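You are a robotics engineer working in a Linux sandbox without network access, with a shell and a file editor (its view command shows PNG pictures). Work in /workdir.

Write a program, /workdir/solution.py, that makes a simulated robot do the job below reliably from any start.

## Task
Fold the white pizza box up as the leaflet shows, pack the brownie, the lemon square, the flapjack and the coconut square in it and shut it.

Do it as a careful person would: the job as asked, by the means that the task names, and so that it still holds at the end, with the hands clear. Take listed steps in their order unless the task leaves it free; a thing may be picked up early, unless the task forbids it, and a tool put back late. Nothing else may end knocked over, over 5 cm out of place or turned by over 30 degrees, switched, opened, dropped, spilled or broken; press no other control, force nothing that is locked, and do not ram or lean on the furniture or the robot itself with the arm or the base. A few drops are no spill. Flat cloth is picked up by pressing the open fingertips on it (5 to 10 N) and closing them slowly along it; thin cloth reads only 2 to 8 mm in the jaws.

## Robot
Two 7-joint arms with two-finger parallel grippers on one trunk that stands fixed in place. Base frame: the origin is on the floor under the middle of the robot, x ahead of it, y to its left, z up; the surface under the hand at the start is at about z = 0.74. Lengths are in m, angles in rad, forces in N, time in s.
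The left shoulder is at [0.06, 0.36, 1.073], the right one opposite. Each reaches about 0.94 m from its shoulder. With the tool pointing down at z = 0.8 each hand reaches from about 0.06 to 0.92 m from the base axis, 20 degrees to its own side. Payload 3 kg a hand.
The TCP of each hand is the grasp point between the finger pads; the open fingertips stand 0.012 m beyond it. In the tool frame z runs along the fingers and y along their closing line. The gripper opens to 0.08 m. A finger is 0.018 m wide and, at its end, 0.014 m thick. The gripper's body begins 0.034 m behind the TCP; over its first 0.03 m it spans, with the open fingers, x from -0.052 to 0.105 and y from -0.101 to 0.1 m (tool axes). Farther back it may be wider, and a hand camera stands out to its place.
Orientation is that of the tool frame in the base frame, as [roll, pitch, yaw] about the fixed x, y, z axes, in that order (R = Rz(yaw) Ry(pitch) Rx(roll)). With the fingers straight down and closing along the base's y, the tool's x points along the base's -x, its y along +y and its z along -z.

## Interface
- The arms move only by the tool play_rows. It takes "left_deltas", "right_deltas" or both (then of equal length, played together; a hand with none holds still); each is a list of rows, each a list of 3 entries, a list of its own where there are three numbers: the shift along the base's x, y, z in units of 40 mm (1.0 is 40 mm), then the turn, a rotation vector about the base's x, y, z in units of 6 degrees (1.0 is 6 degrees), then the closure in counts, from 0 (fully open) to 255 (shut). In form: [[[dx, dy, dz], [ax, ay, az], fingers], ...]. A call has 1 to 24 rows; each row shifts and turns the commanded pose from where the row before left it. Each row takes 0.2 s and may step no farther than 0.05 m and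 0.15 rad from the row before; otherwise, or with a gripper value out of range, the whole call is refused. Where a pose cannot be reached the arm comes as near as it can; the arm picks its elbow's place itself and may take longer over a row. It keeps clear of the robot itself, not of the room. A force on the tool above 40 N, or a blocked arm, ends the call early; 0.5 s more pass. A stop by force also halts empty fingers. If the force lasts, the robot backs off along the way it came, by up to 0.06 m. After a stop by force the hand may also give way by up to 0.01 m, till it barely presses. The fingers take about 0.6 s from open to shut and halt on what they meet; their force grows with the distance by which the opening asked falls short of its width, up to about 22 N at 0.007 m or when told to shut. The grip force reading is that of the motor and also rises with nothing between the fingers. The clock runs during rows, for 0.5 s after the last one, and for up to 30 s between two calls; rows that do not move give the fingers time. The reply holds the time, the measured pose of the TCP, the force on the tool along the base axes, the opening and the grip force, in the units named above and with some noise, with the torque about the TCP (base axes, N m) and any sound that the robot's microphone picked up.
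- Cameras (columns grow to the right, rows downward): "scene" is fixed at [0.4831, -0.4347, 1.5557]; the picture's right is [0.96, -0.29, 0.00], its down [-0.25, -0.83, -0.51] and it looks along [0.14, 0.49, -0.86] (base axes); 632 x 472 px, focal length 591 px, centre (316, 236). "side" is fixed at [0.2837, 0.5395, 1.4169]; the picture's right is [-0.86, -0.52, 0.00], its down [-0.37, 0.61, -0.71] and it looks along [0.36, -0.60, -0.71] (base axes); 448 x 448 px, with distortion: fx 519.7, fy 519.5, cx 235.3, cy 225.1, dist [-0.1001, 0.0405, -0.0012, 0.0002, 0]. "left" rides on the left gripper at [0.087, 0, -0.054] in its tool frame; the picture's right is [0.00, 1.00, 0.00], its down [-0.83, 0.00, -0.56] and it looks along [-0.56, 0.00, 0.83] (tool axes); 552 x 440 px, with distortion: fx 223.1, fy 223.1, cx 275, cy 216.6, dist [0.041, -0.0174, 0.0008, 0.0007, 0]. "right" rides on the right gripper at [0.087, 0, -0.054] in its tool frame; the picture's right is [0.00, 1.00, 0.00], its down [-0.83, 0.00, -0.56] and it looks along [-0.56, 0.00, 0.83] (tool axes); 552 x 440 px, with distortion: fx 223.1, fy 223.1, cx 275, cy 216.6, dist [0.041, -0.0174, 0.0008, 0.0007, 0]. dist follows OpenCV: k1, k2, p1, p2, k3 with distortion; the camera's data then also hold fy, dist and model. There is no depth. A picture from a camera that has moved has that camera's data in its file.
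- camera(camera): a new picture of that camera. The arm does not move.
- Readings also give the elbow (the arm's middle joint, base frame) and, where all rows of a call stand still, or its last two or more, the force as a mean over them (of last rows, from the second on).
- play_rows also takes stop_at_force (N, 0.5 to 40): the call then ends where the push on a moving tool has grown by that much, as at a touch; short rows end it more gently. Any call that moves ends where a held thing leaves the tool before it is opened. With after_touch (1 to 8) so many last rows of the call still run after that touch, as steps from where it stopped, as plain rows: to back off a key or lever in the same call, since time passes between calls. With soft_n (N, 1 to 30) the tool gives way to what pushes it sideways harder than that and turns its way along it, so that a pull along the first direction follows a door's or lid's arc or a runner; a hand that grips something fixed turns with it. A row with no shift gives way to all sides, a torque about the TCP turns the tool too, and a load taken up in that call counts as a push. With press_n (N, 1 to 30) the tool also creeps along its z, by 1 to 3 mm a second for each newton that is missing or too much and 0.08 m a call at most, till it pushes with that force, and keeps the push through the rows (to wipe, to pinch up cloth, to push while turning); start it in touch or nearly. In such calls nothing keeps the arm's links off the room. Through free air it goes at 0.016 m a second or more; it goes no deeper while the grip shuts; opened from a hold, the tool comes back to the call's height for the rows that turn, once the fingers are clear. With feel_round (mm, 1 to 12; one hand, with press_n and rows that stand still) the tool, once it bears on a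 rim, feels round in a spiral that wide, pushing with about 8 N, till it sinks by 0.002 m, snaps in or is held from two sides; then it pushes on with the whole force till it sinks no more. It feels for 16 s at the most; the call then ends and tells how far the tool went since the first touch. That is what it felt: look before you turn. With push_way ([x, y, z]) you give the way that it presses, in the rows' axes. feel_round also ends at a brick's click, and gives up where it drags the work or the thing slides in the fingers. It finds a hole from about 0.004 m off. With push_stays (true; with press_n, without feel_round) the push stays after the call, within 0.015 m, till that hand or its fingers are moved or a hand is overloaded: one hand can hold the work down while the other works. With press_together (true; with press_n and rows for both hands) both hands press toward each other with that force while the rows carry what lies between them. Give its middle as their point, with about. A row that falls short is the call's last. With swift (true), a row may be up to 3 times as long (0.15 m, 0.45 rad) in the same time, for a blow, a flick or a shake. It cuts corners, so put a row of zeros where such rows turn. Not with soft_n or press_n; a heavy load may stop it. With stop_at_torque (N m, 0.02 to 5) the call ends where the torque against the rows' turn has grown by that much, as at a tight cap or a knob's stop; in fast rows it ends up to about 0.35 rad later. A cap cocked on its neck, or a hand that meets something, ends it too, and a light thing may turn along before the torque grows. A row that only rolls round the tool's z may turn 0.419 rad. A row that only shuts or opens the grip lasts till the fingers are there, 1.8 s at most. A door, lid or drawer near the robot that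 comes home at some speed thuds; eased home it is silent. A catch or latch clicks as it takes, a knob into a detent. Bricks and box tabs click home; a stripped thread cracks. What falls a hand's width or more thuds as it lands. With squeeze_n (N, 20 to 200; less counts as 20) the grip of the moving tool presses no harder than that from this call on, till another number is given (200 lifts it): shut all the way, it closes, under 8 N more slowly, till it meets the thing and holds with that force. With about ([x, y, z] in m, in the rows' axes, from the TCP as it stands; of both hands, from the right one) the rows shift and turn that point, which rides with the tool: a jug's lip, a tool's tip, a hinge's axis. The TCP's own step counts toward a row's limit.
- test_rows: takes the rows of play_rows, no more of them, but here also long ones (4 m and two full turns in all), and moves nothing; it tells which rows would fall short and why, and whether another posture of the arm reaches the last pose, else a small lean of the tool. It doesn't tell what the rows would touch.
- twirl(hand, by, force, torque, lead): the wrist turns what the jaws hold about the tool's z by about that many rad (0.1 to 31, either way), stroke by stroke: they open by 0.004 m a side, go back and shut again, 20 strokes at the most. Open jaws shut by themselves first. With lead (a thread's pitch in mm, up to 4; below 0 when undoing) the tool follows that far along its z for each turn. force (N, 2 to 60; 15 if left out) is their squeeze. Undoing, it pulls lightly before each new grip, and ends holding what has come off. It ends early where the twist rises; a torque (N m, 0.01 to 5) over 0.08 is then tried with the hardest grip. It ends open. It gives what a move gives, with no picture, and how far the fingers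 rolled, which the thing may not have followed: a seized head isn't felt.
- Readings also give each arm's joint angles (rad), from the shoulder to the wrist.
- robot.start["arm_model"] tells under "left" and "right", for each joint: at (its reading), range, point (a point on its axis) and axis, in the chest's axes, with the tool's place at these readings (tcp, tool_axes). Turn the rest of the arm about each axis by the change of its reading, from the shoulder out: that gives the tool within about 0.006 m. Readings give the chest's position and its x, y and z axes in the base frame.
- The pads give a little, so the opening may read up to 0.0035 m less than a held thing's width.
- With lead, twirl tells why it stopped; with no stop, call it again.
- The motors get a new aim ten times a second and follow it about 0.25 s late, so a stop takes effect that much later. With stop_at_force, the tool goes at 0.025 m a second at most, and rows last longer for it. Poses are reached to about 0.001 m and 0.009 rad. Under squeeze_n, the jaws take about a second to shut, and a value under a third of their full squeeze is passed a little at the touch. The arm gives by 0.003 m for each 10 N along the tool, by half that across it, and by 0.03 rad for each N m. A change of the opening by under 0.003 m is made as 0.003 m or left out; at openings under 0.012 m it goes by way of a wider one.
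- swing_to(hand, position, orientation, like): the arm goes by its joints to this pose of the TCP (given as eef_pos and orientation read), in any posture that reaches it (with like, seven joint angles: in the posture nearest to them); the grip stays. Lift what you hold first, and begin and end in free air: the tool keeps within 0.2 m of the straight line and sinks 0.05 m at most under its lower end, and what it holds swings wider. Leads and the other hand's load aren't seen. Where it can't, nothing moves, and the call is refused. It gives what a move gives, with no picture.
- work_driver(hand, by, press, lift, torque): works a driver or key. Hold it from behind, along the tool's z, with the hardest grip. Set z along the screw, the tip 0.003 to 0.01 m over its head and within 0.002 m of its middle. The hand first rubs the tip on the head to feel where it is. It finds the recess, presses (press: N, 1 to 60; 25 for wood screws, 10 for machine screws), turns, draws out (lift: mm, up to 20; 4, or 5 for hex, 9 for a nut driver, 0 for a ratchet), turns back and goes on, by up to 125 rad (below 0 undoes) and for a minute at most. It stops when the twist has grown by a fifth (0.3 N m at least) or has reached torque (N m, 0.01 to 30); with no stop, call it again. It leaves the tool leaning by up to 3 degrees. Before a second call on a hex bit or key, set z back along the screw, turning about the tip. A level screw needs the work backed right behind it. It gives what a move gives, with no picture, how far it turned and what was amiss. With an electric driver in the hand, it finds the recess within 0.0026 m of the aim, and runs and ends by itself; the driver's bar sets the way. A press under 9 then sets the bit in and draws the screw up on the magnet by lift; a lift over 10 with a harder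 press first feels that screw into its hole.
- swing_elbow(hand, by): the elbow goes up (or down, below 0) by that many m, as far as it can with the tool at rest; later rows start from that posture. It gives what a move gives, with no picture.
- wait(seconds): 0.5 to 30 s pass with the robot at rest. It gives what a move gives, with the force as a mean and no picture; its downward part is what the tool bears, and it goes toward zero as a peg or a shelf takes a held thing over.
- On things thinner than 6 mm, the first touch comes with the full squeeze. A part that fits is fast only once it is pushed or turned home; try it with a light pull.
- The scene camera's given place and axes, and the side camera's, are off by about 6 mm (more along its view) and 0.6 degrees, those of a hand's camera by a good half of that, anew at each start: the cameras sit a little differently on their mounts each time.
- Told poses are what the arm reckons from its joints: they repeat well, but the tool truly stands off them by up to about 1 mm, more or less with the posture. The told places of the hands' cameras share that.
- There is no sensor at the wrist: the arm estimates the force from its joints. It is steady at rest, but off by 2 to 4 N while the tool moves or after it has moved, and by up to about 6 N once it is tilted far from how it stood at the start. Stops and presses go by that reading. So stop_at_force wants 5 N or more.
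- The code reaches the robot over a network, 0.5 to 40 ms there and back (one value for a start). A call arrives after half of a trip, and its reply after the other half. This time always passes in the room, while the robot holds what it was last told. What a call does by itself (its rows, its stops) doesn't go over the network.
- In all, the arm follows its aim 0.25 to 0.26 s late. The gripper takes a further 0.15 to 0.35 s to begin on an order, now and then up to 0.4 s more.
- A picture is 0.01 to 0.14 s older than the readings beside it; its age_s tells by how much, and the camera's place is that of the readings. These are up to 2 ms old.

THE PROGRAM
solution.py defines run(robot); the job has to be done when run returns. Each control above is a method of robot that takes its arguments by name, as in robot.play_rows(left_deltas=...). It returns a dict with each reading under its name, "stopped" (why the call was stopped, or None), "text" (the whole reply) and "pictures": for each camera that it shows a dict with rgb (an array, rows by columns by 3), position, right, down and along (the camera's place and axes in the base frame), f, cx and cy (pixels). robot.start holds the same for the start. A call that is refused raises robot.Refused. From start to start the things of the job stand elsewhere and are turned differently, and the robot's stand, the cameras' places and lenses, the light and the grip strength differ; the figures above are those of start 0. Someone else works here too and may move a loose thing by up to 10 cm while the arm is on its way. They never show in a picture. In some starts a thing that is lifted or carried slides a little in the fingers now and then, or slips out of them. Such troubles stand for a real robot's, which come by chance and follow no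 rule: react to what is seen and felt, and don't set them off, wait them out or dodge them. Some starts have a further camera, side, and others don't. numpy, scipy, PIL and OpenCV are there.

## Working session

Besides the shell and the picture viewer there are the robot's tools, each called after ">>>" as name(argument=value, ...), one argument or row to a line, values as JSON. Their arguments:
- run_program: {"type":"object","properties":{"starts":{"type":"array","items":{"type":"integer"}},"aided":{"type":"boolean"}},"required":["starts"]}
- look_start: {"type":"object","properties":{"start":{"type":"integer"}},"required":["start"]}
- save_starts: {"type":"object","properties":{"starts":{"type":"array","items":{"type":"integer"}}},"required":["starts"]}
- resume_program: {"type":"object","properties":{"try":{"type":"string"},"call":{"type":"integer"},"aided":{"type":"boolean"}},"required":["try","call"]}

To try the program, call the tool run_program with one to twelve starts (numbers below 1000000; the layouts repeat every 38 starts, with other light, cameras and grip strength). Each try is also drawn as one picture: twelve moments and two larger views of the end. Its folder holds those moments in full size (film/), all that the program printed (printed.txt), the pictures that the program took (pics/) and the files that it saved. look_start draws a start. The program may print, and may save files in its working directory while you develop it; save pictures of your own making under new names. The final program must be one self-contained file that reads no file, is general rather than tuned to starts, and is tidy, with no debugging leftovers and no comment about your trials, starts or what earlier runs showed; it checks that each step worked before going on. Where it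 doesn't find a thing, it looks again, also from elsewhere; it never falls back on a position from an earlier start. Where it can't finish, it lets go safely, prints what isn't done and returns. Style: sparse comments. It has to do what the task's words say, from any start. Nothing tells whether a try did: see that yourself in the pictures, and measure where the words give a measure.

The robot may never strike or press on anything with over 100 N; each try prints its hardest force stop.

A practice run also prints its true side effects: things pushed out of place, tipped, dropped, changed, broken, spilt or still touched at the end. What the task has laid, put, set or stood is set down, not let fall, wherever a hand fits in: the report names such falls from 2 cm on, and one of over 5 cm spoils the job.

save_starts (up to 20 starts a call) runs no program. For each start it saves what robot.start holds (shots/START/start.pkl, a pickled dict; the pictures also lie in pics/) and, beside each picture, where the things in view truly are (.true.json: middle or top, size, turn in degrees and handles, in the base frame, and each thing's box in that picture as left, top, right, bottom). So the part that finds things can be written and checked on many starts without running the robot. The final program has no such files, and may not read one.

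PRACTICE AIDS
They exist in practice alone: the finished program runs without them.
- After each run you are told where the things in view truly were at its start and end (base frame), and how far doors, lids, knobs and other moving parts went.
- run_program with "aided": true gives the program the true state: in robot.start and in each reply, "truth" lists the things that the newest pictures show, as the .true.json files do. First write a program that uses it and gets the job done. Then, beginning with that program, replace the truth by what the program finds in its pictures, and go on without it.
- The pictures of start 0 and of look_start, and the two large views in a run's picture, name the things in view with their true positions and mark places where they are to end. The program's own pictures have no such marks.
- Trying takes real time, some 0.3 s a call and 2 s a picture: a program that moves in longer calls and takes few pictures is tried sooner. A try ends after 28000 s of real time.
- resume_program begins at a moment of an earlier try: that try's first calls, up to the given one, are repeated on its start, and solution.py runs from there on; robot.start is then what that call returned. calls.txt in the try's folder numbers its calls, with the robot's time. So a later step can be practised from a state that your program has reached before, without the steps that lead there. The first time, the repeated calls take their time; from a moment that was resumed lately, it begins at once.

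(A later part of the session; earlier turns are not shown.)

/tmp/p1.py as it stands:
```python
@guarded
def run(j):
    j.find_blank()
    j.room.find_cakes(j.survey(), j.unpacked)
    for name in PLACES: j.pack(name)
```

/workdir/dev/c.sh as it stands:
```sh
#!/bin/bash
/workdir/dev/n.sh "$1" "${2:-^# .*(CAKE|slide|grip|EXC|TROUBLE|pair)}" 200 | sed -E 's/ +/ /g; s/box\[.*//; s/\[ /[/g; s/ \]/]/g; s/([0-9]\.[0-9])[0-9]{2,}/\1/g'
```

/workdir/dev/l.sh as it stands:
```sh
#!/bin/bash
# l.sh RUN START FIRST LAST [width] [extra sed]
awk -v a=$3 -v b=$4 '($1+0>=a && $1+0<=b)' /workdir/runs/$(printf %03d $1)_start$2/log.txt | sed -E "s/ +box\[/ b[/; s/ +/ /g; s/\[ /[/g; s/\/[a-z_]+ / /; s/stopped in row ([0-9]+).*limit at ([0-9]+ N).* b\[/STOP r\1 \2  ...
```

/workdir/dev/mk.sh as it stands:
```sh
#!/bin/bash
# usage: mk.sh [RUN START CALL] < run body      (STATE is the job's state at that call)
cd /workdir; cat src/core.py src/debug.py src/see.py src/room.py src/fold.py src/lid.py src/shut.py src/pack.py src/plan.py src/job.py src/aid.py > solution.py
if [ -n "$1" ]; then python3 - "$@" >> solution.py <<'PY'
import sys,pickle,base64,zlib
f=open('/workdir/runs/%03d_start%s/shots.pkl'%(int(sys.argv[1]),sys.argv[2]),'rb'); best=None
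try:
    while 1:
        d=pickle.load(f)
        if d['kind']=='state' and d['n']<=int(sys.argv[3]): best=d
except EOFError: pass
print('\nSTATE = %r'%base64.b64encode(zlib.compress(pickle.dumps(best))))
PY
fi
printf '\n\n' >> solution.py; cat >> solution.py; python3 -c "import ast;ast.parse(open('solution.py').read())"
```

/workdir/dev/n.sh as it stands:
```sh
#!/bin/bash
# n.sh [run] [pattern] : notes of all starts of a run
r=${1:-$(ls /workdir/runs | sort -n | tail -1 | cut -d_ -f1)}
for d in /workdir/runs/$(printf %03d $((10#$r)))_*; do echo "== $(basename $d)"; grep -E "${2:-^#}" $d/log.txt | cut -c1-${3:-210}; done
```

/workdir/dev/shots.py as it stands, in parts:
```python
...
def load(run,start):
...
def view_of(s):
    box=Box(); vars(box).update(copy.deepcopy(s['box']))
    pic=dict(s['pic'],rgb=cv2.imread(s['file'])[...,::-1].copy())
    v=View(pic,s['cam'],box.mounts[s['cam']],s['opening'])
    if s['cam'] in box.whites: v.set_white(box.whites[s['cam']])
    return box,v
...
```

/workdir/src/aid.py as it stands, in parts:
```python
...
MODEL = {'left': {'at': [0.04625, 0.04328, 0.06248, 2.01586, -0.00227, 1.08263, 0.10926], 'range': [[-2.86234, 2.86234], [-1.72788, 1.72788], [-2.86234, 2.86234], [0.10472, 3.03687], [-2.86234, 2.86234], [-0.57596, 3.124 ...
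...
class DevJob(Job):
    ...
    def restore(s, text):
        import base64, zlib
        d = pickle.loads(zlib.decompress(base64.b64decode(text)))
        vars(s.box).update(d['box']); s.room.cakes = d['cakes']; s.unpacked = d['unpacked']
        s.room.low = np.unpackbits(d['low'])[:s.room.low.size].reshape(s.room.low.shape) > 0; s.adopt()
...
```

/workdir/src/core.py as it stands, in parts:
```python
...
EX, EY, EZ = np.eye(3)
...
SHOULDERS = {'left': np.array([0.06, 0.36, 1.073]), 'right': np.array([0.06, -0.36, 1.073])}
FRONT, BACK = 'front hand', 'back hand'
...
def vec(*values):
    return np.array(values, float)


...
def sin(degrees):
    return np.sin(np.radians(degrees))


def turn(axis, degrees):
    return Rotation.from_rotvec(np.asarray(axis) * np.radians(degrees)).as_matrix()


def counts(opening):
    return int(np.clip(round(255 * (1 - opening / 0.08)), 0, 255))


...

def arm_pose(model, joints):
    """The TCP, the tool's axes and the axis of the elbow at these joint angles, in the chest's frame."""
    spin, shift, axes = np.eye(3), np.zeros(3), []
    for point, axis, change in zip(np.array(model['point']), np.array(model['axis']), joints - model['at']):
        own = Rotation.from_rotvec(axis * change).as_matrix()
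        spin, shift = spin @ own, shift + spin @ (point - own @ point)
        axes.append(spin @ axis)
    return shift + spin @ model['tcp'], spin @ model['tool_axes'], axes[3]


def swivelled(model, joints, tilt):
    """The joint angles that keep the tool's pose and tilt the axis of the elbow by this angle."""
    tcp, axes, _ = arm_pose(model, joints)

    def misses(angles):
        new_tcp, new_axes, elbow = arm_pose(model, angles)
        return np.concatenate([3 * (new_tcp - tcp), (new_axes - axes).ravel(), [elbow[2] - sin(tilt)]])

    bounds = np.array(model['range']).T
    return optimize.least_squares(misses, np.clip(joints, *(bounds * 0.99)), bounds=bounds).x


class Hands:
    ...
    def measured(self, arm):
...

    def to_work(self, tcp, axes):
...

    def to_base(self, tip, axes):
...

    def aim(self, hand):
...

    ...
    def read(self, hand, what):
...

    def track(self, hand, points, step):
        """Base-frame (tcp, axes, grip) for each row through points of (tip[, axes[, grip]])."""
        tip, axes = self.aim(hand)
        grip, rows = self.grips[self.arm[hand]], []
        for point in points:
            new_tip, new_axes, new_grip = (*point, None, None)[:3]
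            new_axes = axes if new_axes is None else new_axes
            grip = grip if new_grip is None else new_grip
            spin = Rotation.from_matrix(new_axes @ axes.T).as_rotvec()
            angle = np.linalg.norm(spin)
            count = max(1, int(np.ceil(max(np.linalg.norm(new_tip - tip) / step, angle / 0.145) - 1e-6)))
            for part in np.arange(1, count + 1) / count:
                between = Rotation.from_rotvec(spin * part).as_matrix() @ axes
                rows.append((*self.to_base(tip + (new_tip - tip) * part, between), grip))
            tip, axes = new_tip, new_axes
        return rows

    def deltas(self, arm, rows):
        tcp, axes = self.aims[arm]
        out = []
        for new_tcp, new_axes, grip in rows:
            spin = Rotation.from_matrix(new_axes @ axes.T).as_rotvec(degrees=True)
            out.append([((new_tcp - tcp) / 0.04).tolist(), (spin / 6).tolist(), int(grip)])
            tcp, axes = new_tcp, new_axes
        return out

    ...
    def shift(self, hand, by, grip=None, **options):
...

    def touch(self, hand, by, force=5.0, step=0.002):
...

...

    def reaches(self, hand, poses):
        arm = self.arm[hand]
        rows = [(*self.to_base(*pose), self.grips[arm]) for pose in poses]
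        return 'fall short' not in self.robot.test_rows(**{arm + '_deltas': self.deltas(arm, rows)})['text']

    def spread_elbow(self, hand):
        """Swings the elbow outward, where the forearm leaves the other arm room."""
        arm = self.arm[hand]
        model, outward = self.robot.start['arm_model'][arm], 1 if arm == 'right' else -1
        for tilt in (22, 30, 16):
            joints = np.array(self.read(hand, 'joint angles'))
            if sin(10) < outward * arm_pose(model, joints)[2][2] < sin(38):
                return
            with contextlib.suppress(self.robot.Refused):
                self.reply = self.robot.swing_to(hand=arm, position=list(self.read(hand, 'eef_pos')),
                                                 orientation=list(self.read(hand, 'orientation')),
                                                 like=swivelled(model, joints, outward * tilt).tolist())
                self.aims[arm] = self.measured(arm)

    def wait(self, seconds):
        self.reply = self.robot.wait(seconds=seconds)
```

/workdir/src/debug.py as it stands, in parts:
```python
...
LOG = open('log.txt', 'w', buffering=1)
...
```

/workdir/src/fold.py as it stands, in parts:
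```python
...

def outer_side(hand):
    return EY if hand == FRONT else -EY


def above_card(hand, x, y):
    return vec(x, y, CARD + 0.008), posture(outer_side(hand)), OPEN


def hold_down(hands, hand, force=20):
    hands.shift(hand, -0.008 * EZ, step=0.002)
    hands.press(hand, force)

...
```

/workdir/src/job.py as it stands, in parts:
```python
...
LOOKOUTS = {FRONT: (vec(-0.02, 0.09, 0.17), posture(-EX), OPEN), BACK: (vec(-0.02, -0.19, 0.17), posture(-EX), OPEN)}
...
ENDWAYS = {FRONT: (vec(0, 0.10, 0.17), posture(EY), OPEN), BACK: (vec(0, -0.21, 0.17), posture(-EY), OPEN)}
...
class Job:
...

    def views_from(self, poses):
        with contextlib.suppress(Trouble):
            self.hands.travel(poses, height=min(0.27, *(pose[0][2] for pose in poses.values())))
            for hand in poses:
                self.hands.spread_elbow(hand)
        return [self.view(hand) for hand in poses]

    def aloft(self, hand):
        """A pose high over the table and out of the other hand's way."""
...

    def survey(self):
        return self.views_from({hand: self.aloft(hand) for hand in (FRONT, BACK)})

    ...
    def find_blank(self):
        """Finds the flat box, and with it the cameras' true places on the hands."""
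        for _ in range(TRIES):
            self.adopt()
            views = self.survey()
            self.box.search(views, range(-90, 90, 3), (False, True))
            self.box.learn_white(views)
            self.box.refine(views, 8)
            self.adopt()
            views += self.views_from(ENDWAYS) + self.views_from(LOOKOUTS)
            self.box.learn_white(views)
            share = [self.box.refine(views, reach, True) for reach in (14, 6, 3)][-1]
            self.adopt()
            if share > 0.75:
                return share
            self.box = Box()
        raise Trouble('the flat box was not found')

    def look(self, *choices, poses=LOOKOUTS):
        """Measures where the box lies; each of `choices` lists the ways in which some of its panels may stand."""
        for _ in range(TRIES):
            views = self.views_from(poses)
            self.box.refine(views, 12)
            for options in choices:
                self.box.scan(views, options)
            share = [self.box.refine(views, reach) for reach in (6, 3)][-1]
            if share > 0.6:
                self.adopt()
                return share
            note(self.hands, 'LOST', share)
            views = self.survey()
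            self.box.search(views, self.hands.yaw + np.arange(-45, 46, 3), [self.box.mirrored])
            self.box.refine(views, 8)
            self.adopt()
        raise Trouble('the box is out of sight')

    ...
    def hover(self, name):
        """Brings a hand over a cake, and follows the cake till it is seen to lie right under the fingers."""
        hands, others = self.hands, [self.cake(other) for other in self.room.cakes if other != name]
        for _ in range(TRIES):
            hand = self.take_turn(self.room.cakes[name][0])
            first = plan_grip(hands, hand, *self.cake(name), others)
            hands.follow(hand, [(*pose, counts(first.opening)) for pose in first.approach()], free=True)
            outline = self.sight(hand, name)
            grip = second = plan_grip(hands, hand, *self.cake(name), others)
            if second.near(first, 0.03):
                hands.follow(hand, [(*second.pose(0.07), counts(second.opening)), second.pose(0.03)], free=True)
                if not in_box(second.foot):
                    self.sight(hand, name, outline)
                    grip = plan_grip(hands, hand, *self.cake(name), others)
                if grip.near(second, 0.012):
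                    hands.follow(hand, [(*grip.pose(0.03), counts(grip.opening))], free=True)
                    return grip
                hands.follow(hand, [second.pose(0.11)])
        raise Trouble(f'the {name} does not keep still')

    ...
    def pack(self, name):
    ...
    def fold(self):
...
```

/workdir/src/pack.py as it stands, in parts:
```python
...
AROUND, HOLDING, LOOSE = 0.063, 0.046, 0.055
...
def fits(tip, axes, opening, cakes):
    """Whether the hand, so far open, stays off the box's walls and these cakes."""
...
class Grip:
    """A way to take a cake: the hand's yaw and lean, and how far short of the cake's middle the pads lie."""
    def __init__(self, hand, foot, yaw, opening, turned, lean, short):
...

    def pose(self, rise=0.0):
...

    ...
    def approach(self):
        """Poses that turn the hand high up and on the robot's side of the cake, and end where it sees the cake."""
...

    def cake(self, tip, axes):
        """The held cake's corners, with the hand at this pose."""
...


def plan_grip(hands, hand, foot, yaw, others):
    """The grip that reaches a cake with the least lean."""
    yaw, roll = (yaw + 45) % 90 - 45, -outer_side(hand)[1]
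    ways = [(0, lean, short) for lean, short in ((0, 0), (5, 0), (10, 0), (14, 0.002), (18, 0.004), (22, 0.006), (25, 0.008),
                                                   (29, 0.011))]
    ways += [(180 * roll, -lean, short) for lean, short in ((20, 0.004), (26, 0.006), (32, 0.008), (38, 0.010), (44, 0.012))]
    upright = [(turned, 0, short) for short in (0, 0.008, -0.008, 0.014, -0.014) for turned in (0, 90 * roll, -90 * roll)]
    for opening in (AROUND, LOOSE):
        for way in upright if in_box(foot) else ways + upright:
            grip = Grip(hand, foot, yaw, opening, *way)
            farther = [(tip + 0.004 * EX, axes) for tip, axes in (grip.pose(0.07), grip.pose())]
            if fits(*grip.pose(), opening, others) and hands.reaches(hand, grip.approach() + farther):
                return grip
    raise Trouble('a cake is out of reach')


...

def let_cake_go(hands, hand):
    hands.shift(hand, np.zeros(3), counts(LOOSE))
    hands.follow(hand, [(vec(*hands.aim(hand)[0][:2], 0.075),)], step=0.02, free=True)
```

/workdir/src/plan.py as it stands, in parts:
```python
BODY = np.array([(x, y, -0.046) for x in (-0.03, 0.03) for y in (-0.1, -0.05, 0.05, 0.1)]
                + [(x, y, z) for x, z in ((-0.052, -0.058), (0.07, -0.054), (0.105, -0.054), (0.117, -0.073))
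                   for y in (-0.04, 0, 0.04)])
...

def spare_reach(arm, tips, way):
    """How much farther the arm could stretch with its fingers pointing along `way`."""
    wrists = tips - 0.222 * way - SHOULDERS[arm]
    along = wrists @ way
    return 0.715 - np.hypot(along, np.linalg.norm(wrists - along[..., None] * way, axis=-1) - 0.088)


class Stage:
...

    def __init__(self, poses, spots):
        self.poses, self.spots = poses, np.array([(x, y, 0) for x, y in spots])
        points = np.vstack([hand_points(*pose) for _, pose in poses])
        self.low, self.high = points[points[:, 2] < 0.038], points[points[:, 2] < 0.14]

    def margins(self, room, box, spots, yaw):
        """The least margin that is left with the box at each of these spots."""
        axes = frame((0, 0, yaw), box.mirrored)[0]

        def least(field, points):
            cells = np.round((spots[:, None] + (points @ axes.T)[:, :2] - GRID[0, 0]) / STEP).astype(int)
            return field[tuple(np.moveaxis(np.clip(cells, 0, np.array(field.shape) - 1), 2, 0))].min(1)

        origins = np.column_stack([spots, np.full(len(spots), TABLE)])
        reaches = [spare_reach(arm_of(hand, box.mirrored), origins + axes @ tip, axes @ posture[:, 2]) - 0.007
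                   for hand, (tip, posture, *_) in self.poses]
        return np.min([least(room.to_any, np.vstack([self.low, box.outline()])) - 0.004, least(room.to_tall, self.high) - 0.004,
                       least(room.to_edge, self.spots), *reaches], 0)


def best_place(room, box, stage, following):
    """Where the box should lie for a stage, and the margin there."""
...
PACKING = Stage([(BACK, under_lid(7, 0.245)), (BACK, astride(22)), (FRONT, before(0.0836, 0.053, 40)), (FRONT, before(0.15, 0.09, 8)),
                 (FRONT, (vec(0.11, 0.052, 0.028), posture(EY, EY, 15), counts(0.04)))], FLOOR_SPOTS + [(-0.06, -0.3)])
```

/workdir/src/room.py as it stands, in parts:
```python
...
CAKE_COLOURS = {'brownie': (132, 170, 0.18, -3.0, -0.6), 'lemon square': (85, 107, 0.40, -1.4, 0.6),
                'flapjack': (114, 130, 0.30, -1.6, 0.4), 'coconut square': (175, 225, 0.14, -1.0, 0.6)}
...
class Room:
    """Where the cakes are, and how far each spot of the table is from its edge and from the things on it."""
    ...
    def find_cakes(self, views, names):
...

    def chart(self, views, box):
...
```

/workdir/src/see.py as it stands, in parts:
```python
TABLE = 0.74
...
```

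```bash
cd /workdir; dev/l.sh 74 40 1 76 170 | tail -12; sed -n '20,30p;70,78p' runs/074_start40/calls.txt | cut -c1-150; dev/mk.sh 74 40 75 <<'EOF'
@guarded
def run(j):
    j.restore(STATE); h = j.hands
    np.set_printoptions(precision=2)
    m = MODEL['left']; q = np.array(h.reply['left_joint angles'])
    print('#', q, arm_pose(m,q)[2], file=LOG)
    for tilt in (22,30,16):
        like = swivelled(m, q, -tilt)
        print('# like', like, arm_pose(m,like)[2], arm_pose(m,like)[0]-arm_pose(m,q)[0], file=LOG)
        try:
            r = j.robot.swing_to(hand='left', position=list(h.reply['left_eef_pos']), orientation=list(h.reply['left_orientation']), like=like.tolist())
            print('# got', np.array(r['left_joint angles']), r['text'][-200:].replace('\n','|'), file=LOG)
        except j.robot.Refused as e: print('# refused', e, file=LOG)
EOF
```

```text
1 2s views_from F[-0.6 287. 398.1] e[0.1 -0.5 0. ] F[0.7 0.4 1.1] o80.0 B[-0.7 -288.3 398.3] e[0. -0.1 0.2] F[0.1 1.7 -1.7] o80.0 b[86 15 1] -168 t0 
6 14s views_from F[0.3 99.9 170.3] e[0.2 -0. 0.2] F[0.8 -0.1 0.7] o80.0 B[-0.3 -210.6 168.8] e[0. -0. 0.] F[-0.3 0.8 -0.1] o80.0 b[0 2 1] -168 t0 
7 14s views_from B[0.7 -209.5 171. ] e[0. -0. 0.] F[-0.8 1.7 -1.8] o80.0 (f z170.1 F[1 0 1]) b[0 2 1] -168 t0 
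12 20s views_from F[-19.4 90.2 169.8] e[0.3 0.1 -0.1] F[-0.3 -0.4 1.1] o80.0 B[-20.2 -190.4 170. ] e[-0.1 -0.2 0. ] F[0.2 0.2 0. ] o80.0 b[0 2 1] -168 t0 
15 23s views_from F[-31.7 286.1 398.1] e[0. 0.1 0. ] F[0.1 -1. 0.7] o80.0 B[-145.5 -278.3 397.9] e[0.2 0.2 -0. ] F[0.5 0.2 -0.5] o80.0 b[-1 1 1] -168 t0 
19 28s take_turn B[-276.8 -324.8 260.7] e[0.1 0.4 -0.1] F[0.8 2.1 0. ] o80.0 (f z397.9 F[1 0 0]) b[-1 1 1] -168 t0 
24 33s hover F[80.7 66.4 124.3] e[0.1 0.2 0.3] F[1. 0.1 2.1] o63.0 (b z260.9 F[1 2 -2]) b[-1 1 1] -168 t0 
25 34s hover F[166.4 66.5 124.1] e[-0.4 0.2 0.2] F[1.8 -0.8 2.1] o63.0 (b z261.2 F[0 1 -1]) b[-1 1 1] -168 t0 
73 37s views_from F[79. 77.2 170.2] e[0. 0. 0.] F[0.9 -1.4 1. ] o80.0 B[-19.7 -190.4 169.5] e[0.2 -0.2 -0.2] F[0.5 0.2 -0.9] o80.0 b[-1 1 1] -168 t0 
76 38s views_from F[79.4 78.7 196.8] e[0. 0. 0.] F[0.1 0.5 0.5] o80.0 B[-20.8 -190.6 203.7] e[0. 0. 0.] F[-0.5 -0.4 1.4] o80.0 b[-1 1 1] -168 t0 
20 27.6 s test_rows
21 27.7 s test_rows
22 27.7 s test_rows
23 27.7 s test_rows
24 33.1 s play_rows
25 34.0 s play_rows
26 34.0 s camera
27 34.2 s test_rows
28 34.2 s test_rows
29 34.2 s test_rows
30 34.2 s test_rows
70 34.4 s test_rows
71 34.4 s test_rows
72 34.4 s test_rows
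73 37.4 s play_rows
74 37.4 s camera
75 37.5 s camera
76 38.4 s play_rows
77 38.4 s camera
78 38.5 s camera
```

>>> resume_program(
  try="074_start40",
  call=75,
  aided=true,
)

```text
start 40: the program ran to its end; ended at 40 s after 3 calls; force stops 0; side effects: none; picture: runs/075_start40/film.png
truly, at the start (base frame, m): white pizza box middle [0.686, 0.015, 0.741], turned -168.0 degrees; brownie middle [0.896, 0.128, 0.759], turned -95.0 degrees; white pizza box inside top [0.687, 0.013, 0.743], turned -168.0 degrees; lemon square middle [0.89, 0.046, 0.759], turned -92.0 degrees; flapjack middle [0.885, -0.036, 0.759], turned -97.0 degrees; coconut square middle [0.879, -0.118, 0.759], turned -93.0 degrees; blue lolly stick middle [0.663, 0.327, 0.797], turned -90.0 degrees; white pizza box right lid wing middle [0.637, -0.219, 0.741], turned to 0.0 degrees (shut 90.0, open 0.0); purple lolly stick middle [0.738, 0.327, 0.797], turned -90.0 degrees; white pizza box right back ear middle [0.605, -0.114, 0.741], turned to 0.0 degrees (shut 90.0, open 0.0); orange lolly stick middle [0.663, 0.403, 0.797], turned -90.0 degrees; white pizza box inner wall middle [0.653, 0.177, 0.741], turned to 0.0 degrees (shut 90.0, open 0.0); green lolly stick middle [0.813, 0.327, 0.797], turned -90.0 degrees; white pizza box wall top middle [0.659, 0.15, 0.741], turned to -0.0 degrees (shut 90.0, open 0.0); white pizza box lid middle [0.73, -0.197, 0.741], turned to 0.0 degrees (shut 90.0, open 0.0); white pizza box front wall middle [0.664, 0.123, 0.741], turned to -0.0 degrees (shut 90.0, open 0.0)
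truly, at the end (base frame, m): white pizza box middle [0.686, 0.015, 0.741], turned -168.0 degrees; brownie middle [0.896, 0.128, 0.759], turned -95.0 degrees; white pizza box inside top [0.687, 0.013, 0.743], turned -168.0 degrees; lemon square middle [0.89, 0.046, 0.759], turned -92.0 degrees; flapjack middle [0.885, -0.036, 0.759], turned -97.0 degrees; coconut square middle [0.879, -0.118, 0.759], turned -93.0 degrees; white pizza box lid middle [0.73, -0.197, 0.741], turned to 0.0 degrees (shut 90.0, open 0.0); white pizza box left front ear middle [0.767, 0.146, 0.741], turned to -0.0 degrees (shut 90.0, open 0.0); white pizza box right lid wing middle [0.637, -0.219, 0.741], turned to 0.0 degrees (shut 90.0, open 0.0); white pizza box front wall middle [0.664, 0.123, 0.741], turned to -0.0 degrees (shut 90.0, open 0.0); white pizza box left side middle [0.79, 0.036, 0.741], turned to 0.0 degrees (shut 90.0, open 0.0); white pizza box back wall middle [0.709, -0.094, 0.741], turned to -0.0 degrees (shut 90.0, open 0.0); white pizza box wall top middle [0.659, 0.15, 0.741], turned to -0.0 degrees (shut 90.0, open 0.0); white pizza box inner wall middle [0.653, 0.177, 0.741], turned to 0.0 degrees (shut 90.0, open 0.0); white pizza box right back ear middle [0.605, -0.114, 0.741], turned to 0.0 degrees (shut 90.0, open 0.0); white pizza box left lid wing middle [0.824, -0.181, 0.741], turned to 0.0 degrees (shut 90.0, open 0.0)
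truly, parts that move: white pizza box right lid wing turns from 90 (shut) to 0 (open) degrees: 0 at the start, 0 to 0 on the way, 0 at the end; white pizza box right back ear turns from 90 (shut) to 0 (open) degrees: 0 at the start, 0 to 0 on the way, 0 at the end; white pizza box inner wall turns from 90 (shut) to 0 (open) degrees: 0 at the start, 0 to 0 on the way, 0 at the end; white pizza box wall top turns from 90 (shut) to 0 (open) degrees: -0 at the start, -0 to -0 on the way, -0 at the end; white pizza box lid turns from 90 (shut) to 0 (open) degrees: 0 at the start, 0 to 0 on the way, 0 at the end; white pizza box front wall turns from 90 (shut) to 0 (open) degrees: -0 at the start, -0 to -0 on the way, -0 at the end; white pizza box lid flap turns from 90 (shut) to 0 (open) degrees: 0 at the start, 0 to 0 on the way, 0 at the end; white pizza box left lid wing turns from 90 (shut) to 0 (open) degrees: 0 at the start, 0 to 0 on the way, 0 at the end
```

```bash
cd /workdir; grep '^#' runs/075_start40/log.txt | cut -c1-330
```

```text
# [ 2.49 -1.5  -1.59  1.59 -1.56  1.24 -3.64] [ 0.04  0.05 -1.  ]
# like [ 2.82 -0.73 -2.38  1.8  -0.82  0.54 -3.65] [ 0.26  0.85 -0.46] [-0.03 -0.02 -0.01]
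# got [ 2.49 -1.5  -1.59  1.59 -1.56  1.24 -3.64] t angles: [2.627, -0.82, -2.155, 1.669, -0.759, 1.082, 0.506]|right_elbow: [0.322, -0.429, 1.2551]|chest position: [0.0, 0.0001, 1.0729]|chest axes: [[1.0, 0.0, 0.0], [0.0, 1.0, 0.0], [0.0, 0.0, 1.0]]
# like [ 2.73 -0.81 -2.25  1.76 -0.9   0.62 -3.65] [ 0.24  0.79 -0.56] [-0.02 -0.01 -0.01]
# got [ 2.49 -1.5  -1.59  1.59 -1.56  1.24 -3.64]  angles: [2.627, -0.819, -2.155, 1.669, -0.759, 1.082, 0.506]|right_elbow: [0.322, -0.429, 1.2551]|chest position: [0.0, 0.0001, 1.0729]|chest axes: [[1.0, 0.0, 0.0], [0.0, 1.0, 0.0], [0.0, 0.0, 1.0]]
# like [ 2.86 -0.68 -2.44  1.85 -0.77  0.48 -3.65] [ 0.27  0.87 -0.4 ] [-0.04 -0.01 -0.01]
# got [ 2.49 -1.5  -1.59  1.59 -1.56  1.24 -3.64]  angles: [2.627, -0.819, -2.155, 1.669, -0.759, 1.082, 0.506]|right_elbow: [0.322, -0.429, 1.2551]|chest position: [0.0, 0.0001, 1.0729]|chest axes: [[1.0, 0.0, 0.0], [0.0, 1.0, 0.0], [0.0, 0.0, 1.0]]
# 3 end box[-1  1  1] -168 t0 
```

```bash
cd /workdir; python3 - <<'EOF'
s=open('src/core.py').read()
s=s.replace('''def arm_pose(model''','''def outer_side(hand):
    return EY if hand == FRONT else -EY


def heading(hand, axes):
    """How far a hand is turned from having its camera on the near side; a wrist turns farther outward than inward."""
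    side = outer_side(hand)[1]
    return side * ((side * np.degrees(np.arctan2(-axes[0, 1], axes[1, 1])) + 230) % 360 - 230)


def arm_pose(model''')
old=s[s.index("    def track(self"):s.index("    def deltas(self")]
s=s.replace(old,'''    def track(self, hand, points, step, swing=8.0):
        """Base-frame (tcp, axes, grip) for each row through points of (tip[, axes[, grip]])."""
        tip, axes = self.aim(hand)
        grip, rows = self.grips[self.arm[hand]], []
        for point in points:
            new_tip, new_axes, new_grip = (*point, None, None)[:3]
            new_axes = axes if new_axes is None else new_axes
            grip = grip if new_grip is None else new_grip
            yaw = heading(hand, new_axes) - heading(hand, axes)
            tilt = Rotation.from_matrix(turn(EZ, -yaw) @ new_axes @ axes.T).as_rotvec(degrees=True)
            angle = np.linalg.norm(tilt + yaw * EZ)
            count = max(1, int(np.ceil(max(np.linalg.norm(new_tip - tip) / step, angle / swing) - 1e-6)))
            for part in np.arange(1, count + 1) / count:
                between = turn(EZ, yaw * part) @ turn(tilt, part) @ axes
                rows.append((*self.to_base(tip + (new_tip - tip) * part, between), grip))
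            tip, axes = new_tip, new_axes
        return rows

''')
old=s[s.index("    def reaches(self"):s.index("    def wait(self")]
s=s.replace(old,'''    def reaches(self, hand, poses):
        rows = self.deltas(self.arm[hand], self.track(hand, poses, 0.5, 40.0))
        return 'fall short' not in self.robot.test_rows(**{self.arm[hand] + '_deltas': rows})['text']

    def spread_elbow(self, hand, tilt):
        """Swings the elbow outward by this angle, so that the forearm leaves the other arm room."""
        arm = self.arm[hand]
        model, outward = self.robot.start['arm_model'][arm], 1 if arm == 'right' else -1
        for extra in (0, 7, -5):
            joints = np.array(self.read(hand, 'joint angles'))
            if abs(outward * arm_pose(model, joints)[2][2] - sin(tilt)) < sin(9):
                return
            with contextlib.suppress(self.robot.Refused):
                self.reply = self.robot.swing_to(hand=arm, position=list(self.read(hand, 'eef_pos')),
                                                 orientation=list(self.read(hand, 'orientation')),
                                                 like=swivelled(model, joints, outward * (tilt + extra)).tolist())
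                self.aims[arm] = self.measured(arm)

''')
open('src/core.py','w').write(s)
s=open('src/fold.py').read()
s=s.replace('''def outer_side(hand):
    return EY if hand == FRONT else -EY


''','')
open('src/fold.py','w').write(s)
s=open('src/job.py').read()
s=s.replace('''    def views_from(self, poses):''','''    def views_from(self, poses, elbows=None):''')
s=s.replace('''            for hand in poses:
                self.hands.spread_elbow(hand)
''','''            for hand in poses if elbows else ():
                self.hands.spread_elbow(hand, elbows)
''')
s=s.replace("return self.views_from({hand: self.aloft(hand) for hand in (FRONT, BACK)})","return self.views_from({hand: self.aloft(hand) for hand in (FRONT, BACK)}, 14)")
s=s.replace("self.views_from(ENDWAYS) + self.views_from(LOOKOUTS)","self.views_from(ENDWAYS) + self.views_from(LOOKOUTS, 22)")
s=s.replace("            views = self.views_from(poses)\n","            views = self.views_from(poses, 22)\n")
s=s.replace("""            first = plan_grip(hands, hand, *self.cake(name), others)
""","""            first = plan_grip(hands, hand, *self.cake(name), others, afar=True)
""")
open('src/job.py','w').write(s)
s=open('src/pack.py').read()
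s=s.replace("def plan_grip(hands, hand, foot, yaw, others):","def plan_grip(hands, hand, foot, yaw, others, afar=False):")
s=s.replace("hands.reaches(hand, grip.approach() + farther)","hands.reaches(hand, grip.approach() * afar + farther)")
s=s.replace("(29, 0.011))]","(28, 0.010), (31, 0.012))]")
open('src/pack.py','w').write(s)
s=open('src/room.py').read()
s=s.replace('''    def __init__(self, poses, spots):
        self.poses, self.spots = poses, np.array([(x, y, 0) for x, y in spots])''','''    def __init__(self, poses, spots, before_cakes=None):
        self.poses, self.spots, self.before_cakes = poses, np.array([(x, y, 0) for x, y in spots]), before_cakes''')
s=s.replace('''                   for hand, (tip, posture, *_) in self.poses]
''','''                   for hand, (tip, posture, *_) in self.poses]
        if self.before_cakes:
            reaches += [np.maximum((foot - origins) @ axes[:, 0] - self.before_cakes, 0.83 - shoulder_distance(foot))
                        for foot, _ in room.cakes.values()]
''')
s=s.replace('''def spare_reach(''','''def shoulder_distance(point):
    return min(np.linalg.norm((point - shoulder)[:2]) for shoulder in SHOULDERS.values())


def spare_reach(''')
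open('src/room.py','w').write(s)
s=open('src/plan.py').read()
s=s.replace("FLOOR_SPOTS + [(-0.06, -0.3)])","\n                [(-0.06, -0.3), (-0.06, 0.09), (0.085, 0.09), (0.085, -0.09)], 0.24)").replace(", \n",",\n")
open('src/plan.py','w').write(s)
EOF
cat > /tmp/t.py <<'EOF'
exec(open('/workdir/dev/shots.py').read())
for w in ((0,0,0),(0,5,0),(0,10,0),(0,14,.002),(0,18,.004),(0,22,.006),(0,25,.008),(0,28,.01),(0,31,.012)):
    need=next(d for d in np.arange(0.11,0.3,0.002) if all(fits(*Grip(FRONT,vec(e,0,0.008),y,AROUND,*w).pose(),AROUND,[]) for y in (-8,0,8) for e in np.arange(d,0.3,0.004)))
    t,a=Grip(FRONT,vec(0,0,0.008),0,AROUND,*w).pose()
    far=max(d for d in np.arange(0.7,0.95,0.002) if spare_reach('left',t+vec(0.06+np.sqrt(d*d-0.1),0.36-np.sqrt(0.1),TABLE),a[:,2])>0.004)
    print(w,round(need,3),round(far,3),(t+BODY@a.T)[:,2].min().round(4))
for run,st in ((71,41),(71,47),(71,2),(71,28),(71,4),(71,21)):
    S,ST=load(run,st)
    S2=[s for s in S if 'make_room' in s['who'] and 'survey' in s['who']][:2]
    box=view_of(S2[0])[0]; V=[view_of(s)[1] for s in S2]
    room=Room(); room.find_cakes(V,list(CAKE_COLOURS)); room.chart(V,box)
    box.angles.update({'near side':90,'far side':90,'front':90,'top':80,'inner':100,'near wing':92,'far wing':92,'flap':58,**{f'{a} {b} ear':90 for a in ('near','far') for b in ('front','back')}})
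    goal,m=best_place(room,box,PACKING,None); print(st,len(room.cakes),goal*[1e3,1e3,1],m*1e3,[round(1e3*box.to_work(f)[0]) for box.place in [goal] for f,_ in room.cakes.values()])
EOF
python3 /tmp/t.py
```

```text
Traceback (most recent call last):
  File "/tmp/t.py", line 1, in <module>
    exec(open('/workdir/dev/shots.py').read())
    ~~~~^^^^^^^^^^^^^^^^^^^^^^^^^^^^^^^^^^^^^^
  File "<string>", line 1, in <module>
  File "<string>", line 3, in <module>
  File "<string>", line 1331, in <module>
TypeError: Stage.__init__() takes 3 positional arguments but 4 were given
```

```bash
cd /workdir; grep -n "class Stage" -A8 src/*.py | cut -c1-160; grep -n "before_cakes\|shoulder_distance" src/*.py | cut -c1-120; wc -l src/room.py src/plan.py
```

```text
src/plan.py:22:class Stage:
src/plan.py-23-    """What a part of the job needs: room for the hands' outermost poses, and table under the spots that bear on it."""
src/plan.py-24-
src/plan.py-25-    def __init__(self, poses, spots):
src/plan.py-26-        self.poses, self.spots = poses, np.array([(x, y, 0) for x, y in spots])
src/plan.py-27-        points = np.vstack([hand_points(*pose) for _, pose in poses])
src/plan.py-28-        self.low, self.high = points[points[:, 2] < 0.038], points[points[:, 2] < 0.14]
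src/plan.py-29-
src/plan.py-30-    def margins(self, room, box, spots, yaw):
  140 src/room.py
   99 src/plan.py
  239 total
```

```bash
cd /workdir; python3 - <<'EOF'
s=open('src/plan.py').read()
s=s.replace('''    def __init__(self, poses, spots):
        self.poses, self.spots = poses, np.array([(x, y, 0) for x, y in spots])''','''    def __init__(self, poses, spots, before_cakes=None):
        self.poses, self.spots, self.before_cakes = poses, np.array([(x, y, 0) for x, y in spots]), before_cakes''')
s=s.replace('''                   for hand, (tip, posture, *_) in self.poses]
''','''                   for hand, (tip, posture, *_) in self.poses]
        if self.before_cakes:
            reaches += [np.maximum((foot - origins) @ axes[:, 0] - self.before_cakes, 0.83 - shoulder_distance(foot))
                        for foot, _ in room.cakes.values()]
''')
s=s.replace('''def spare_reach(''','''def shoulder_distance(point):
    return min(np.linalg.norm((point - shoulder)[:2]) for shoulder in SHOULDERS.values())


def spare_reach(''')
open('src/plan.py','w').write(s)
EOF
python3 /tmp/t.py
```

```text
(0, 0, 0) 0.11 0.792 0.061
(0, 5, 0) 0.11 0.808 0.0582
(0, 10, 0) 0.21 0.822 0.05
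(0, 14, 0.002) 0.212 0.836 0.0422
(0, 18, 0.004) 0.234 0.848 0.0342
(0, 22, 0.006) 0.236 0.858 0.0262
(0, 25, 0.008) 0.24 0.866 0.0202
(0, 28, 0.01) 0.242 0.874 0.0141
(0, 31, 0.012) 0.244 0.882 0.0081
41 4 [620. -94.   0.] 16.070348609714678 [198, 207, 214, 220]
47 4 [ 596. -110.    0.] 20.0 [200, 203, 201, 200]
2 2 [620.  10.   0.] 20.0 [278, 262]
28 4 [ 620. -182.    0.] 20.0 [173, 173, 171, 166]
4 4 [580.  10.   0.] 20.0 [262, 267, 268, 269]
21 4 [ 556. -110.    0.] 20.0 [211, 206, 199, 192]
```

```bash
cd /workdir; sed -i 's/0.83 - shoulder_distance/0.805 - shoulder_distance/' src/plan.py; dev/mk.sh < /tmp/p1.py
```

```text
(no output)
```

>>> run_program(
  starts=[40],
  aided=true,
)

```text
start 40: the program ran to its end; ended at 66 s after 177 calls; force stops 0; side effects: bake brownie was dropped, not set down; brownie was let fall 5 cm into its place; picture: runs/076_start40/film.png
truly, at the start (base frame, m): white pizza box middle [0.686, 0.015, 0.741], turned -168.0 degrees; brownie middle [0.896, 0.128, 0.759], turned -95.0 degrees; white pizza box inside top [0.687, 0.013, 0.743], turned -168.0 degrees; lemon square middle [0.89, 0.046, 0.759], turned -92.0 degrees; flapjack middle [0.885, -0.036, 0.759], turned -97.0 degrees; coconut square middle [0.879, -0.118, 0.759], turned -93.0 degrees; blue lolly stick middle [0.663, 0.327, 0.797], turned -90.0 degrees; white pizza box right lid wing middle [0.637, -0.219, 0.741], turned to 0.0 degrees (shut 90.0, open 0.0); purple lolly stick middle [0.738, 0.327, 0.797], turned -90.0 degrees; white pizza box right back ear middle [0.605, -0.114, 0.741], turned to 0.0 degrees (shut 90.0, open 0.0); orange lolly stick middle [0.663, 0.403, 0.797], turned -90.0 degrees; white pizza box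 inner wall middle [0.653, 0.177, 0.741], turned to 0.0 degrees (shut 90.0, open 0.0); green lolly stick middle [0.813, 0.327, 0.797], turned -90.0 degrees; white pizza box wall top middle [0.659, 0.15, 0.741], turned to -0.0 degrees (shut 90.0, open 0.0); white pizza box lid middle [0.73, -0.197, 0.741], turned to 0.0 degrees (shut 90.0, open 0.0); white pizza box front wall middle [0.664, 0.123, 0.741], turned to -0.0 degrees (shut 90.0, open 0.0)
truly, at the end (base frame, m): white pizza box middle [0.686, 0.015, 0.741], turned -168.0 degrees; brownie middle [0.845, 0.095, 0.756], turned -73.0 degrees; white pizza box inside top [0.687, 0.013, 0.743], turned -168.0 degrees; lemon square middle [0.89, 0.046, 0.759], turned -92.0 degrees; flapjack middle [0.885, -0.036, 0.759], turned -97.0 degrees; coconut square middle [0.879, -0.118, 0.759], turned -93.0 degrees; white pizza box left side middle [0.79, 0.036, 0.741], turned to 0.0 degrees (shut 90.0, open 0.0); white pizza box left front ear middle [0.767, 0.146, 0.741], turned to -0.0 degrees (shut 90.0, open 0.0); narrow platter middle [0.888, 0.005, 0.744], turned -94.0 degrees; green lolly stick middle [0.813, 0.327, 0.797], turned -90.0 degrees; white pizza box front wall middle [0.664, 0.123, 0.741], turned to -0.0 degrees (shut 90.0, open 0.0); box leaflet middle [1.042, -0.04, 0.873], turned -90.0 degrees; white pizza box left back ear middle [0.812, -0.072, 0.741], turned to 0.0 degrees (shut 90.0, open 0.0); white pizza box wall top middle [0.659, 0.15, 0.741], turned to -0.0 degrees (shut 90.0, open 0.0); purple lolly stick middle [0.738, 0.327, 0.797], turned -90.0 degrees; white pizza box inner wall middle [0.653, 0.177, 0.741], turned to 0.0 degrees (shut 90.0, open 0.0)
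truly, parts that move: white pizza box right lid wing turns from 90 (shut) to 0 (open) degrees: 0 at the start, 0 to 0 on the way, 0 at the end; white pizza box right back ear turns from 90 (shut) to 0 (open) degrees: 0 at the start, 0 to 0 on the way, 0 at the end; white pizza box inner wall turns from 90 (shut) to 0 (open) degrees: 0 at the start, 0 to 0 on the way, 0 at the end; white pizza box wall top turns from 90 (shut) to 0 (open) degrees: -0 at the start, -0 to -0 on the way, -0 at the end; white pizza box lid turns from 90 (shut) to 0 (open) degrees: 0 at the start, 0 to 0 on the way, 0 at the end; white pizza box front wall turns from 90 (shut) to 0 (open) degrees: -0 at the start, -0 to -0 on the way, -0 at the end; white pizza box lid flap turns from 90 (shut) to 0 (open) degrees: 0 at the start, 0 to 0 on the way, 0 at the end; white pizza box left lid wing turns from 90 (shut) to 0 (open) degrees: 0 at the start, 0 to 0 on the way, 0 at the end
<run_path>.Trouble: the brownie is not in the box
```

```bash
cd /workdir; dev/c.sh "" '^# .*(BLANK|LOOK|EXC|TROUBLE|CAKE|grip|slide|there)' | head -60
```

```text
== 076_start40
# 16 BLANK 22s share 0.95 err [0.7 -0.7 -0.5] {} [28, 34]
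# 30 CAKE brown at [227.7 69.6 19.] tilt 0 err [1.9 -2.7 -2.] 0 misfit 0.6
# 41 CAKE brown at [227.7 69.6 19.] tilt 0 err [1. -2.1 0.6] 0 misfit 0.9
# 50 grip brownie front hand -197 -38 [10. -50. 1000.] 
# 54 slide [1. -1.] 
# 54 CAKE brown at [228.3 67.4 31.] tilt 0 hand [222.9 69.1 29.4]
# 58 TROUBLE left hand out of reach, approached as far as the arm can: row 1 (row 1: joint 1, 2 at its end (1 is at the shoulder); short by 0.0 m and 0.0 rad) 
# 62 LOOK [] 51s share 0.98 err [0.9 -0.7 -0.5] {} [89, 24]
# 99 TROUBLE a cake is out of reach 
# 102 LOOK [] 57s share 0.99 err [1.1 -0.8 -0.5] {} [86, 25]
# 135 TROUBLE a cake is out of reach 
# 138 LOOK [] 61s share 0.99 err [1.1 -0.8 -0.5] {} [86, 25]
# 171 TROUBLE a cake is out of reach 
# 174 LOOK [] 65s share 0.98 err [1.3 -1.4 -0.5] {} [86, 25]
# EXC [('1789', 'run'), ('1668', 'pack'), ('1498', 'tries')] <run_path>.Trouble: the brownie is not in the box
```

```bash
cd /workdir; python3 - <<'EOF'
s=open('src/core.py').read()
s=s.replace('''    bounds = np.array(model['range']).T
    return optimize.least_squares(misses, np.clip(joints, *(bounds * 0.99)), bounds=bounds).x''','''    return optimize.least_squares(misses, [-0.9, 0.5, 1.3, 1.9, -0.4, 1.1, 0.0], bounds=np.transpose(model['range'])).x''')
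s=s.replace("if abs(outward * arm_pose(model, joints)[2][2] - sin(tilt)) < sin(9):","if abs(outward * arm_pose(model, joints)[2][2] - sin(tilt)) < sin(9) and joints[1] > 0:")
open('src/core.py','w').write(s)
s=open('src/pack.py').read()
s=s.replace('''def let_cake_go(hands, hand):
    hands.shift(hand, np.zeros(3), counts(LOOSE))
''','''def let_cake_go(hands, hand):
    """Opens the hand; a cake that is still aloft is first lowered till it rests on something."""
    with contextlib.suppress(Trouble):
        if hands.aim(hand)[0][2] > 0.022:
            hands.touch(hand, (0.012 - hands.aim(hand)[0][2]) * EZ)
    hands.shift(hand, np.zeros(3), counts(LOOSE))
''')
open('src/pack.py','w').write(s)
EOF
cat > /tmp/t.py <<'EOF'
exec(open('/workdir/src/core.py').read())
import pickle,time
np.set_printoptions(precision=2,suppress=True)
d=pickle.load(open('/workdir/shots/0/start.pkl','rb'))
for a,o in (('left',-1),('right',1)):
    m=d['arm_model'][a]
    for q in (np.array(m['at']),np.array([2.49,-1.5,-1.59,1.59,-1.56,1.24,-3.64]),np.array([2.627, -0.82, -2.155, 1.669, -0.759, 1.082, 0.506])):
      for tilt in (14,22):
        t=time.time(); r=swivelled(m,q,o*tilt); print(tilt,r,arm_pose(m,r)[0]-arm_pose(m,q)[0],arm_pose(m,r)[2],round(time.time()-t,2))
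EOF
python3 /tmp/t.py; dev/mk.sh < /tmp/p1.py
```

```text
14 [-1.24  0.25  1.43  2.01 -0.27  1.11  0.3 ] [ 0. -0.  0.] [ 0.17  0.95 -0.24] 0.02
22 [-1.28  0.38  1.51  2.   -0.42  1.15  0.41] [ 0. -0.  0.] [ 0.21  0.9  -0.37] 0.02
14 [-0.02  0.65  0.4   1.69 -0.15  0.57  2.08] [ 0.  0. -0.] [ 0.29  0.93 -0.23] 0.02
22 [-0.15  0.69  0.53  1.66 -0.24  0.6   2.08] [ 0.01  0.01 -0.  ] [ 0.26  0.91 -0.32] 0.02
14 [-0.12  0.58  0.46  1.7  -0.3   0.93  0.26] [-0.  0. -0.] [ 0.26  0.93 -0.24] 0.01
22 [-0.29  0.65  0.67  1.69 -0.47  0.97  0.35] [-0.  0. -0.] [ 0.25  0.89 -0.37] 0.01
14 [-1.87  0.29  2.14  2.46 -0.32  0.86  0.51] [0. 0. 0.] [-0.28  0.93  0.24] 0.02
22 [-1.67  0.42  1.96  2.45 -0.49  0.92  0.63] [0. 0. 0.] [-0.29  0.88  0.37] 0.01
14 [-0.02  0.65  0.4   1.69 -0.15  0.57  2.08] [ 0. -0. -0.] [-0.29  0.93  0.23] 0.04
22 [-0.15  0.69  0.53  1.66 -0.24  0.6   2.08] [ 0.01 -0.01 -0.  ] [-0.26  0.91  0.32] 0.03
14 [-0.12  0.58  0.46  1.7  -0.3   0.93  0.26] [-0. -0. -0.] [-0.26  0.93  0.24] 0.02
22 [-0.29  0.65  0.67  1.69 -0.47  0.97  0.35] [-0. -0. -0.] [-0.25  0.89  0.37] 0.01
```

>>> run_program(
  starts=[40],
  aided=true,
)

```text
start 40: the program ran to its end; ended at 180 s after 217 calls; force stops 0; side effects: bake lemon broken; picture: runs/077_start40/film.png
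truly, at the start (base frame, m): white pizza box middle [0.686, 0.015, 0.741], turned -168.0 degrees; brownie middle [0.896, 0.128, 0.759], turned -95.0 degrees; white pizza box inside top [0.687, 0.013, 0.743], turned -168.0 degrees; lemon square middle [0.89, 0.046, 0.759], turned -92.0 degrees; flapjack middle [0.885, -0.036, 0.759], turned -97.0 degrees; coconut square middle [0.879, -0.118, 0.759], turned -93.0 degrees; blue lolly stick middle [0.663, 0.327, 0.797], turned -90.0 degrees; white pizza box right lid wing middle [0.637, -0.219, 0.741], turned to 0.0 degrees (shut 90.0, open 0.0); purple lolly stick middle [0.738, 0.327, 0.797], turned -90.0 degrees; white pizza box right back ear middle [0.605, -0.114, 0.741], turned to 0.0 degrees (shut 90.0, open 0.0); orange lolly stick middle [0.663, 0.403, 0.797], turned -90.0 degrees; white pizza box inner wall middle [0.653, 0.177, 0.741], turned to 0.0 degrees (shut 90.0, open 0.0); green lolly stick middle [0.813, 0.327, 0.797], turned -90.0 degrees; white pizza box wall top middle [0.659, 0.15, 0.741], turned to -0.0 degrees (shut 90.0, open 0.0); white pizza box lid middle [0.73, -0.197, 0.741], turned to 0.0 degrees (shut 90.0, open 0.0); white pizza box front wall middle [0.664, 0.123, 0.741], turned to -0.0 degrees (shut 90.0, open 0.0)
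truly, at the end (base frame, m): white pizza box middle [0.687, 0.015, 0.741], turned -168.0 degrees; brownie middle [0.707, -0.032, 0.754], turned 11.0 degrees; white pizza box inside top [0.687, 0.013, 0.743], turned -168.0 degrees; lemon square middle [0.892, 0.035, 0.755], turned -91.0 degrees; flapjack middle [0.885, -0.036, 0.759], turned -97.0 degrees; coconut square middle [0.879, -0.118, 0.759], turned -93.0 degrees; blue lolly stick middle [0.663, 0.327, 0.797], turned -90.0 degrees; orange lolly stick middle [0.663, 0.403, 0.797], turned -90.0 degrees; purple lolly stick middle [0.738, 0.327, 0.797], turned -90.0 degrees; yellow lolly stick middle [0.738, 0.403, 0.797], turned -90.0 degrees; green lolly stick middle [0.813, 0.327, 0.797], turned -90.0 degrees; stick holder middle [0.738, 0.365, 0.769], turned -90.0 degrees; white pizza box right lid wing middle [0.637, -0.219, 0.742], turned to 0.0 degrees (shut 90.0, open 0.0); red lolly stick middle [0.813, 0.403, 0.797], turned -90.0 degrees; white pizza box inner wall middle [0.653, 0.177, 0.741], turned to -0.0 degrees (shut 90.0, open 0.0); white pizza box lid flap middle [0.75, -0.296, 0.741], turned to 0.0 degrees (shut 90.0, open 0.0)
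truly, parts that move: white pizza box right lid wing turns from 90 (shut) to 0 (open) degrees: 0 at the start, 0 to 0 on the way, 0 at the end; white pizza box right back ear turns from 90 (shut) to 0 (open) degrees: 0 at the start, 0 to 0 on the way, 0 at the end; white pizza box inner wall turns from 90 (shut) to 0 (open) degrees: 0 at the start, 0 to 0 on the way, -0 at the end; white pizza box wall top turns from 90 (shut) to 0 (open) degrees: -0 at the start, -0 to -0 on the way, -0 at the end; white pizza box lid turns from 90 (shut) to 0 (open) degrees: 0 at the start, 0 to 0 on the way, -0 at the end; white pizza box front wall turns from 90 (shut) to 0 (open) degrees: -0 at the start, -0 to -0 on the way, -0 at the end; white pizza box lid flap turns from 90 (shut) to 0 (open) degrees: 0 at the start, 0 to 0 on the way, 0 at the end; white pizza box left lid wing turns from 90 (shut) to 0 (open) degrees: 0 at the start, 0 to 0 on the way, 0 at the end
<run_path>.Trouble: the lemon square is not in the box
```

```bash
cd /workdir; dev/c.sh "" '^# .*(BLANK|LOOK|EXC|TROUBLE|CAKE|grip|slide|there)' | head -60
```

```text
== 077_start40
# 12 BLANK 18s share 0.95 err [0.5 -0.7 -0.5] {} [29, 21]
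# 27 CAKE brown at [227.9 69.8 19.] tilt 0 err [2.2 -2.9 -2.] 0 misfit 0.8
# 35 CAKE brown at [227.9 69.8 19.] tilt 0 err [1.4 -2.8 0.3] 0 misfit 0.6
# 42 grip brownie front hand -197 -26 [10. -50. 1000.] 
# 46 slide [-1. 0.] 
# 46 CAKE brown at [227.3 66.9 30.] tilt 0 hand [225.5 67.4 27.]
# 48 slide [-3. 0.] 
# 48 CAKE brown at [10.1 -48.3 78.] tilt 26 hand [9.9 -50.8 77.5]
# there 65 65
# 53 CAKE brown at [10.9 -49.4 14.] tilt 0 err [-0.7 -4.1 0.] 0 misfit 0.7
# 61 CAKE lemon at [205.7 -9.4 19.] tilt 0 err [1.6 -2. -2.] 1 misfit 0.9
# 69 CAKE lemon at [205.7 -9.4 19.] tilt 0 err [0.8 -1.7 0.9] 0 misfit 0.8
# 76 grip lemon square front hand -193 -38 [-46. -18. 0.] 
# 80 slide [1. 0.] 
# 80 CAKE lemon at [206.5 -10.5 31.] tilt 0 hand [200.5 -9.3 29.3]
# 84 TROUBLE left hand out of reach, approached as far as the arm can: row 11 (row 11: the arm is stretched; short by 0.0 m and 0.0 rad) 
# 91 LOOK [] 81s share 0.97 err [-0.6 -0.8 -0.6] {} [21, 23]
# 106 CAKE lemon at [206.7 -10.4 19.] tilt 0 err [0.8 -2.8 -2.] 0 misfit 0.8
# 114 CAKE lemon at [206.7 -10.4 19.] tilt 0 err [0.2 -2.8 1.6] 0 misfit 1.2
# 121 grip lemon square front hand -194 -38 [-46. -18. 0.] 
# 125 slide [0. 0.] 
# 125 CAKE lemon at [205.3 -12.1 30.] tilt 0 hand [200. -11.2 29.4]
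# 129 TROUBLE left hand out of reach, approached as far as the arm can: row 11 (row 11: the arm is stretched; short by 0.0 m and 0.0 rad) 
# 135 LOOK [] 120s share 0.97 err [-0.4 -0.6 -0.6] {} [29, 23]
# 151 CAKE lemon at [206. -12.5 19.] tilt 0 err [1.1 -3. -2.] 0 misfit 0.8
# 159 CAKE lemon at [206. -12.5 19.] tilt 0 err [0.1 -2.4 0.8] -1 misfit 0.7
# 166 grip lemon square front hand -194 -38 [-46. -18. 0.] 
# 170 slide [-11. 9.] 
# 170 CAKE lemon at [206.6 -14.7 26.] tilt 1 hand [200.3 -13.4 28.5]
# 174 TROUBLE left hand out of reach, approached as far as the arm can: row 11 (row 11: the arm is stretched; short by 0.0 m and 0.0 rad) 
# 180 LOOK [] 161s share 0.96 err [-0.7 -0.2 -0.5] {} [18, 21]
# 207 TROUBLE a cake is out of reach 
# 212 LOOK [] 175s share 0.97 err [-0.6 -0.9 -0.5] {} [31, 21]
# EXC [('1792', 'run'), ('1671', 'pack'), ('1501', 'tries')] <run_path>.Trouble: the lemon square is not in the box
```

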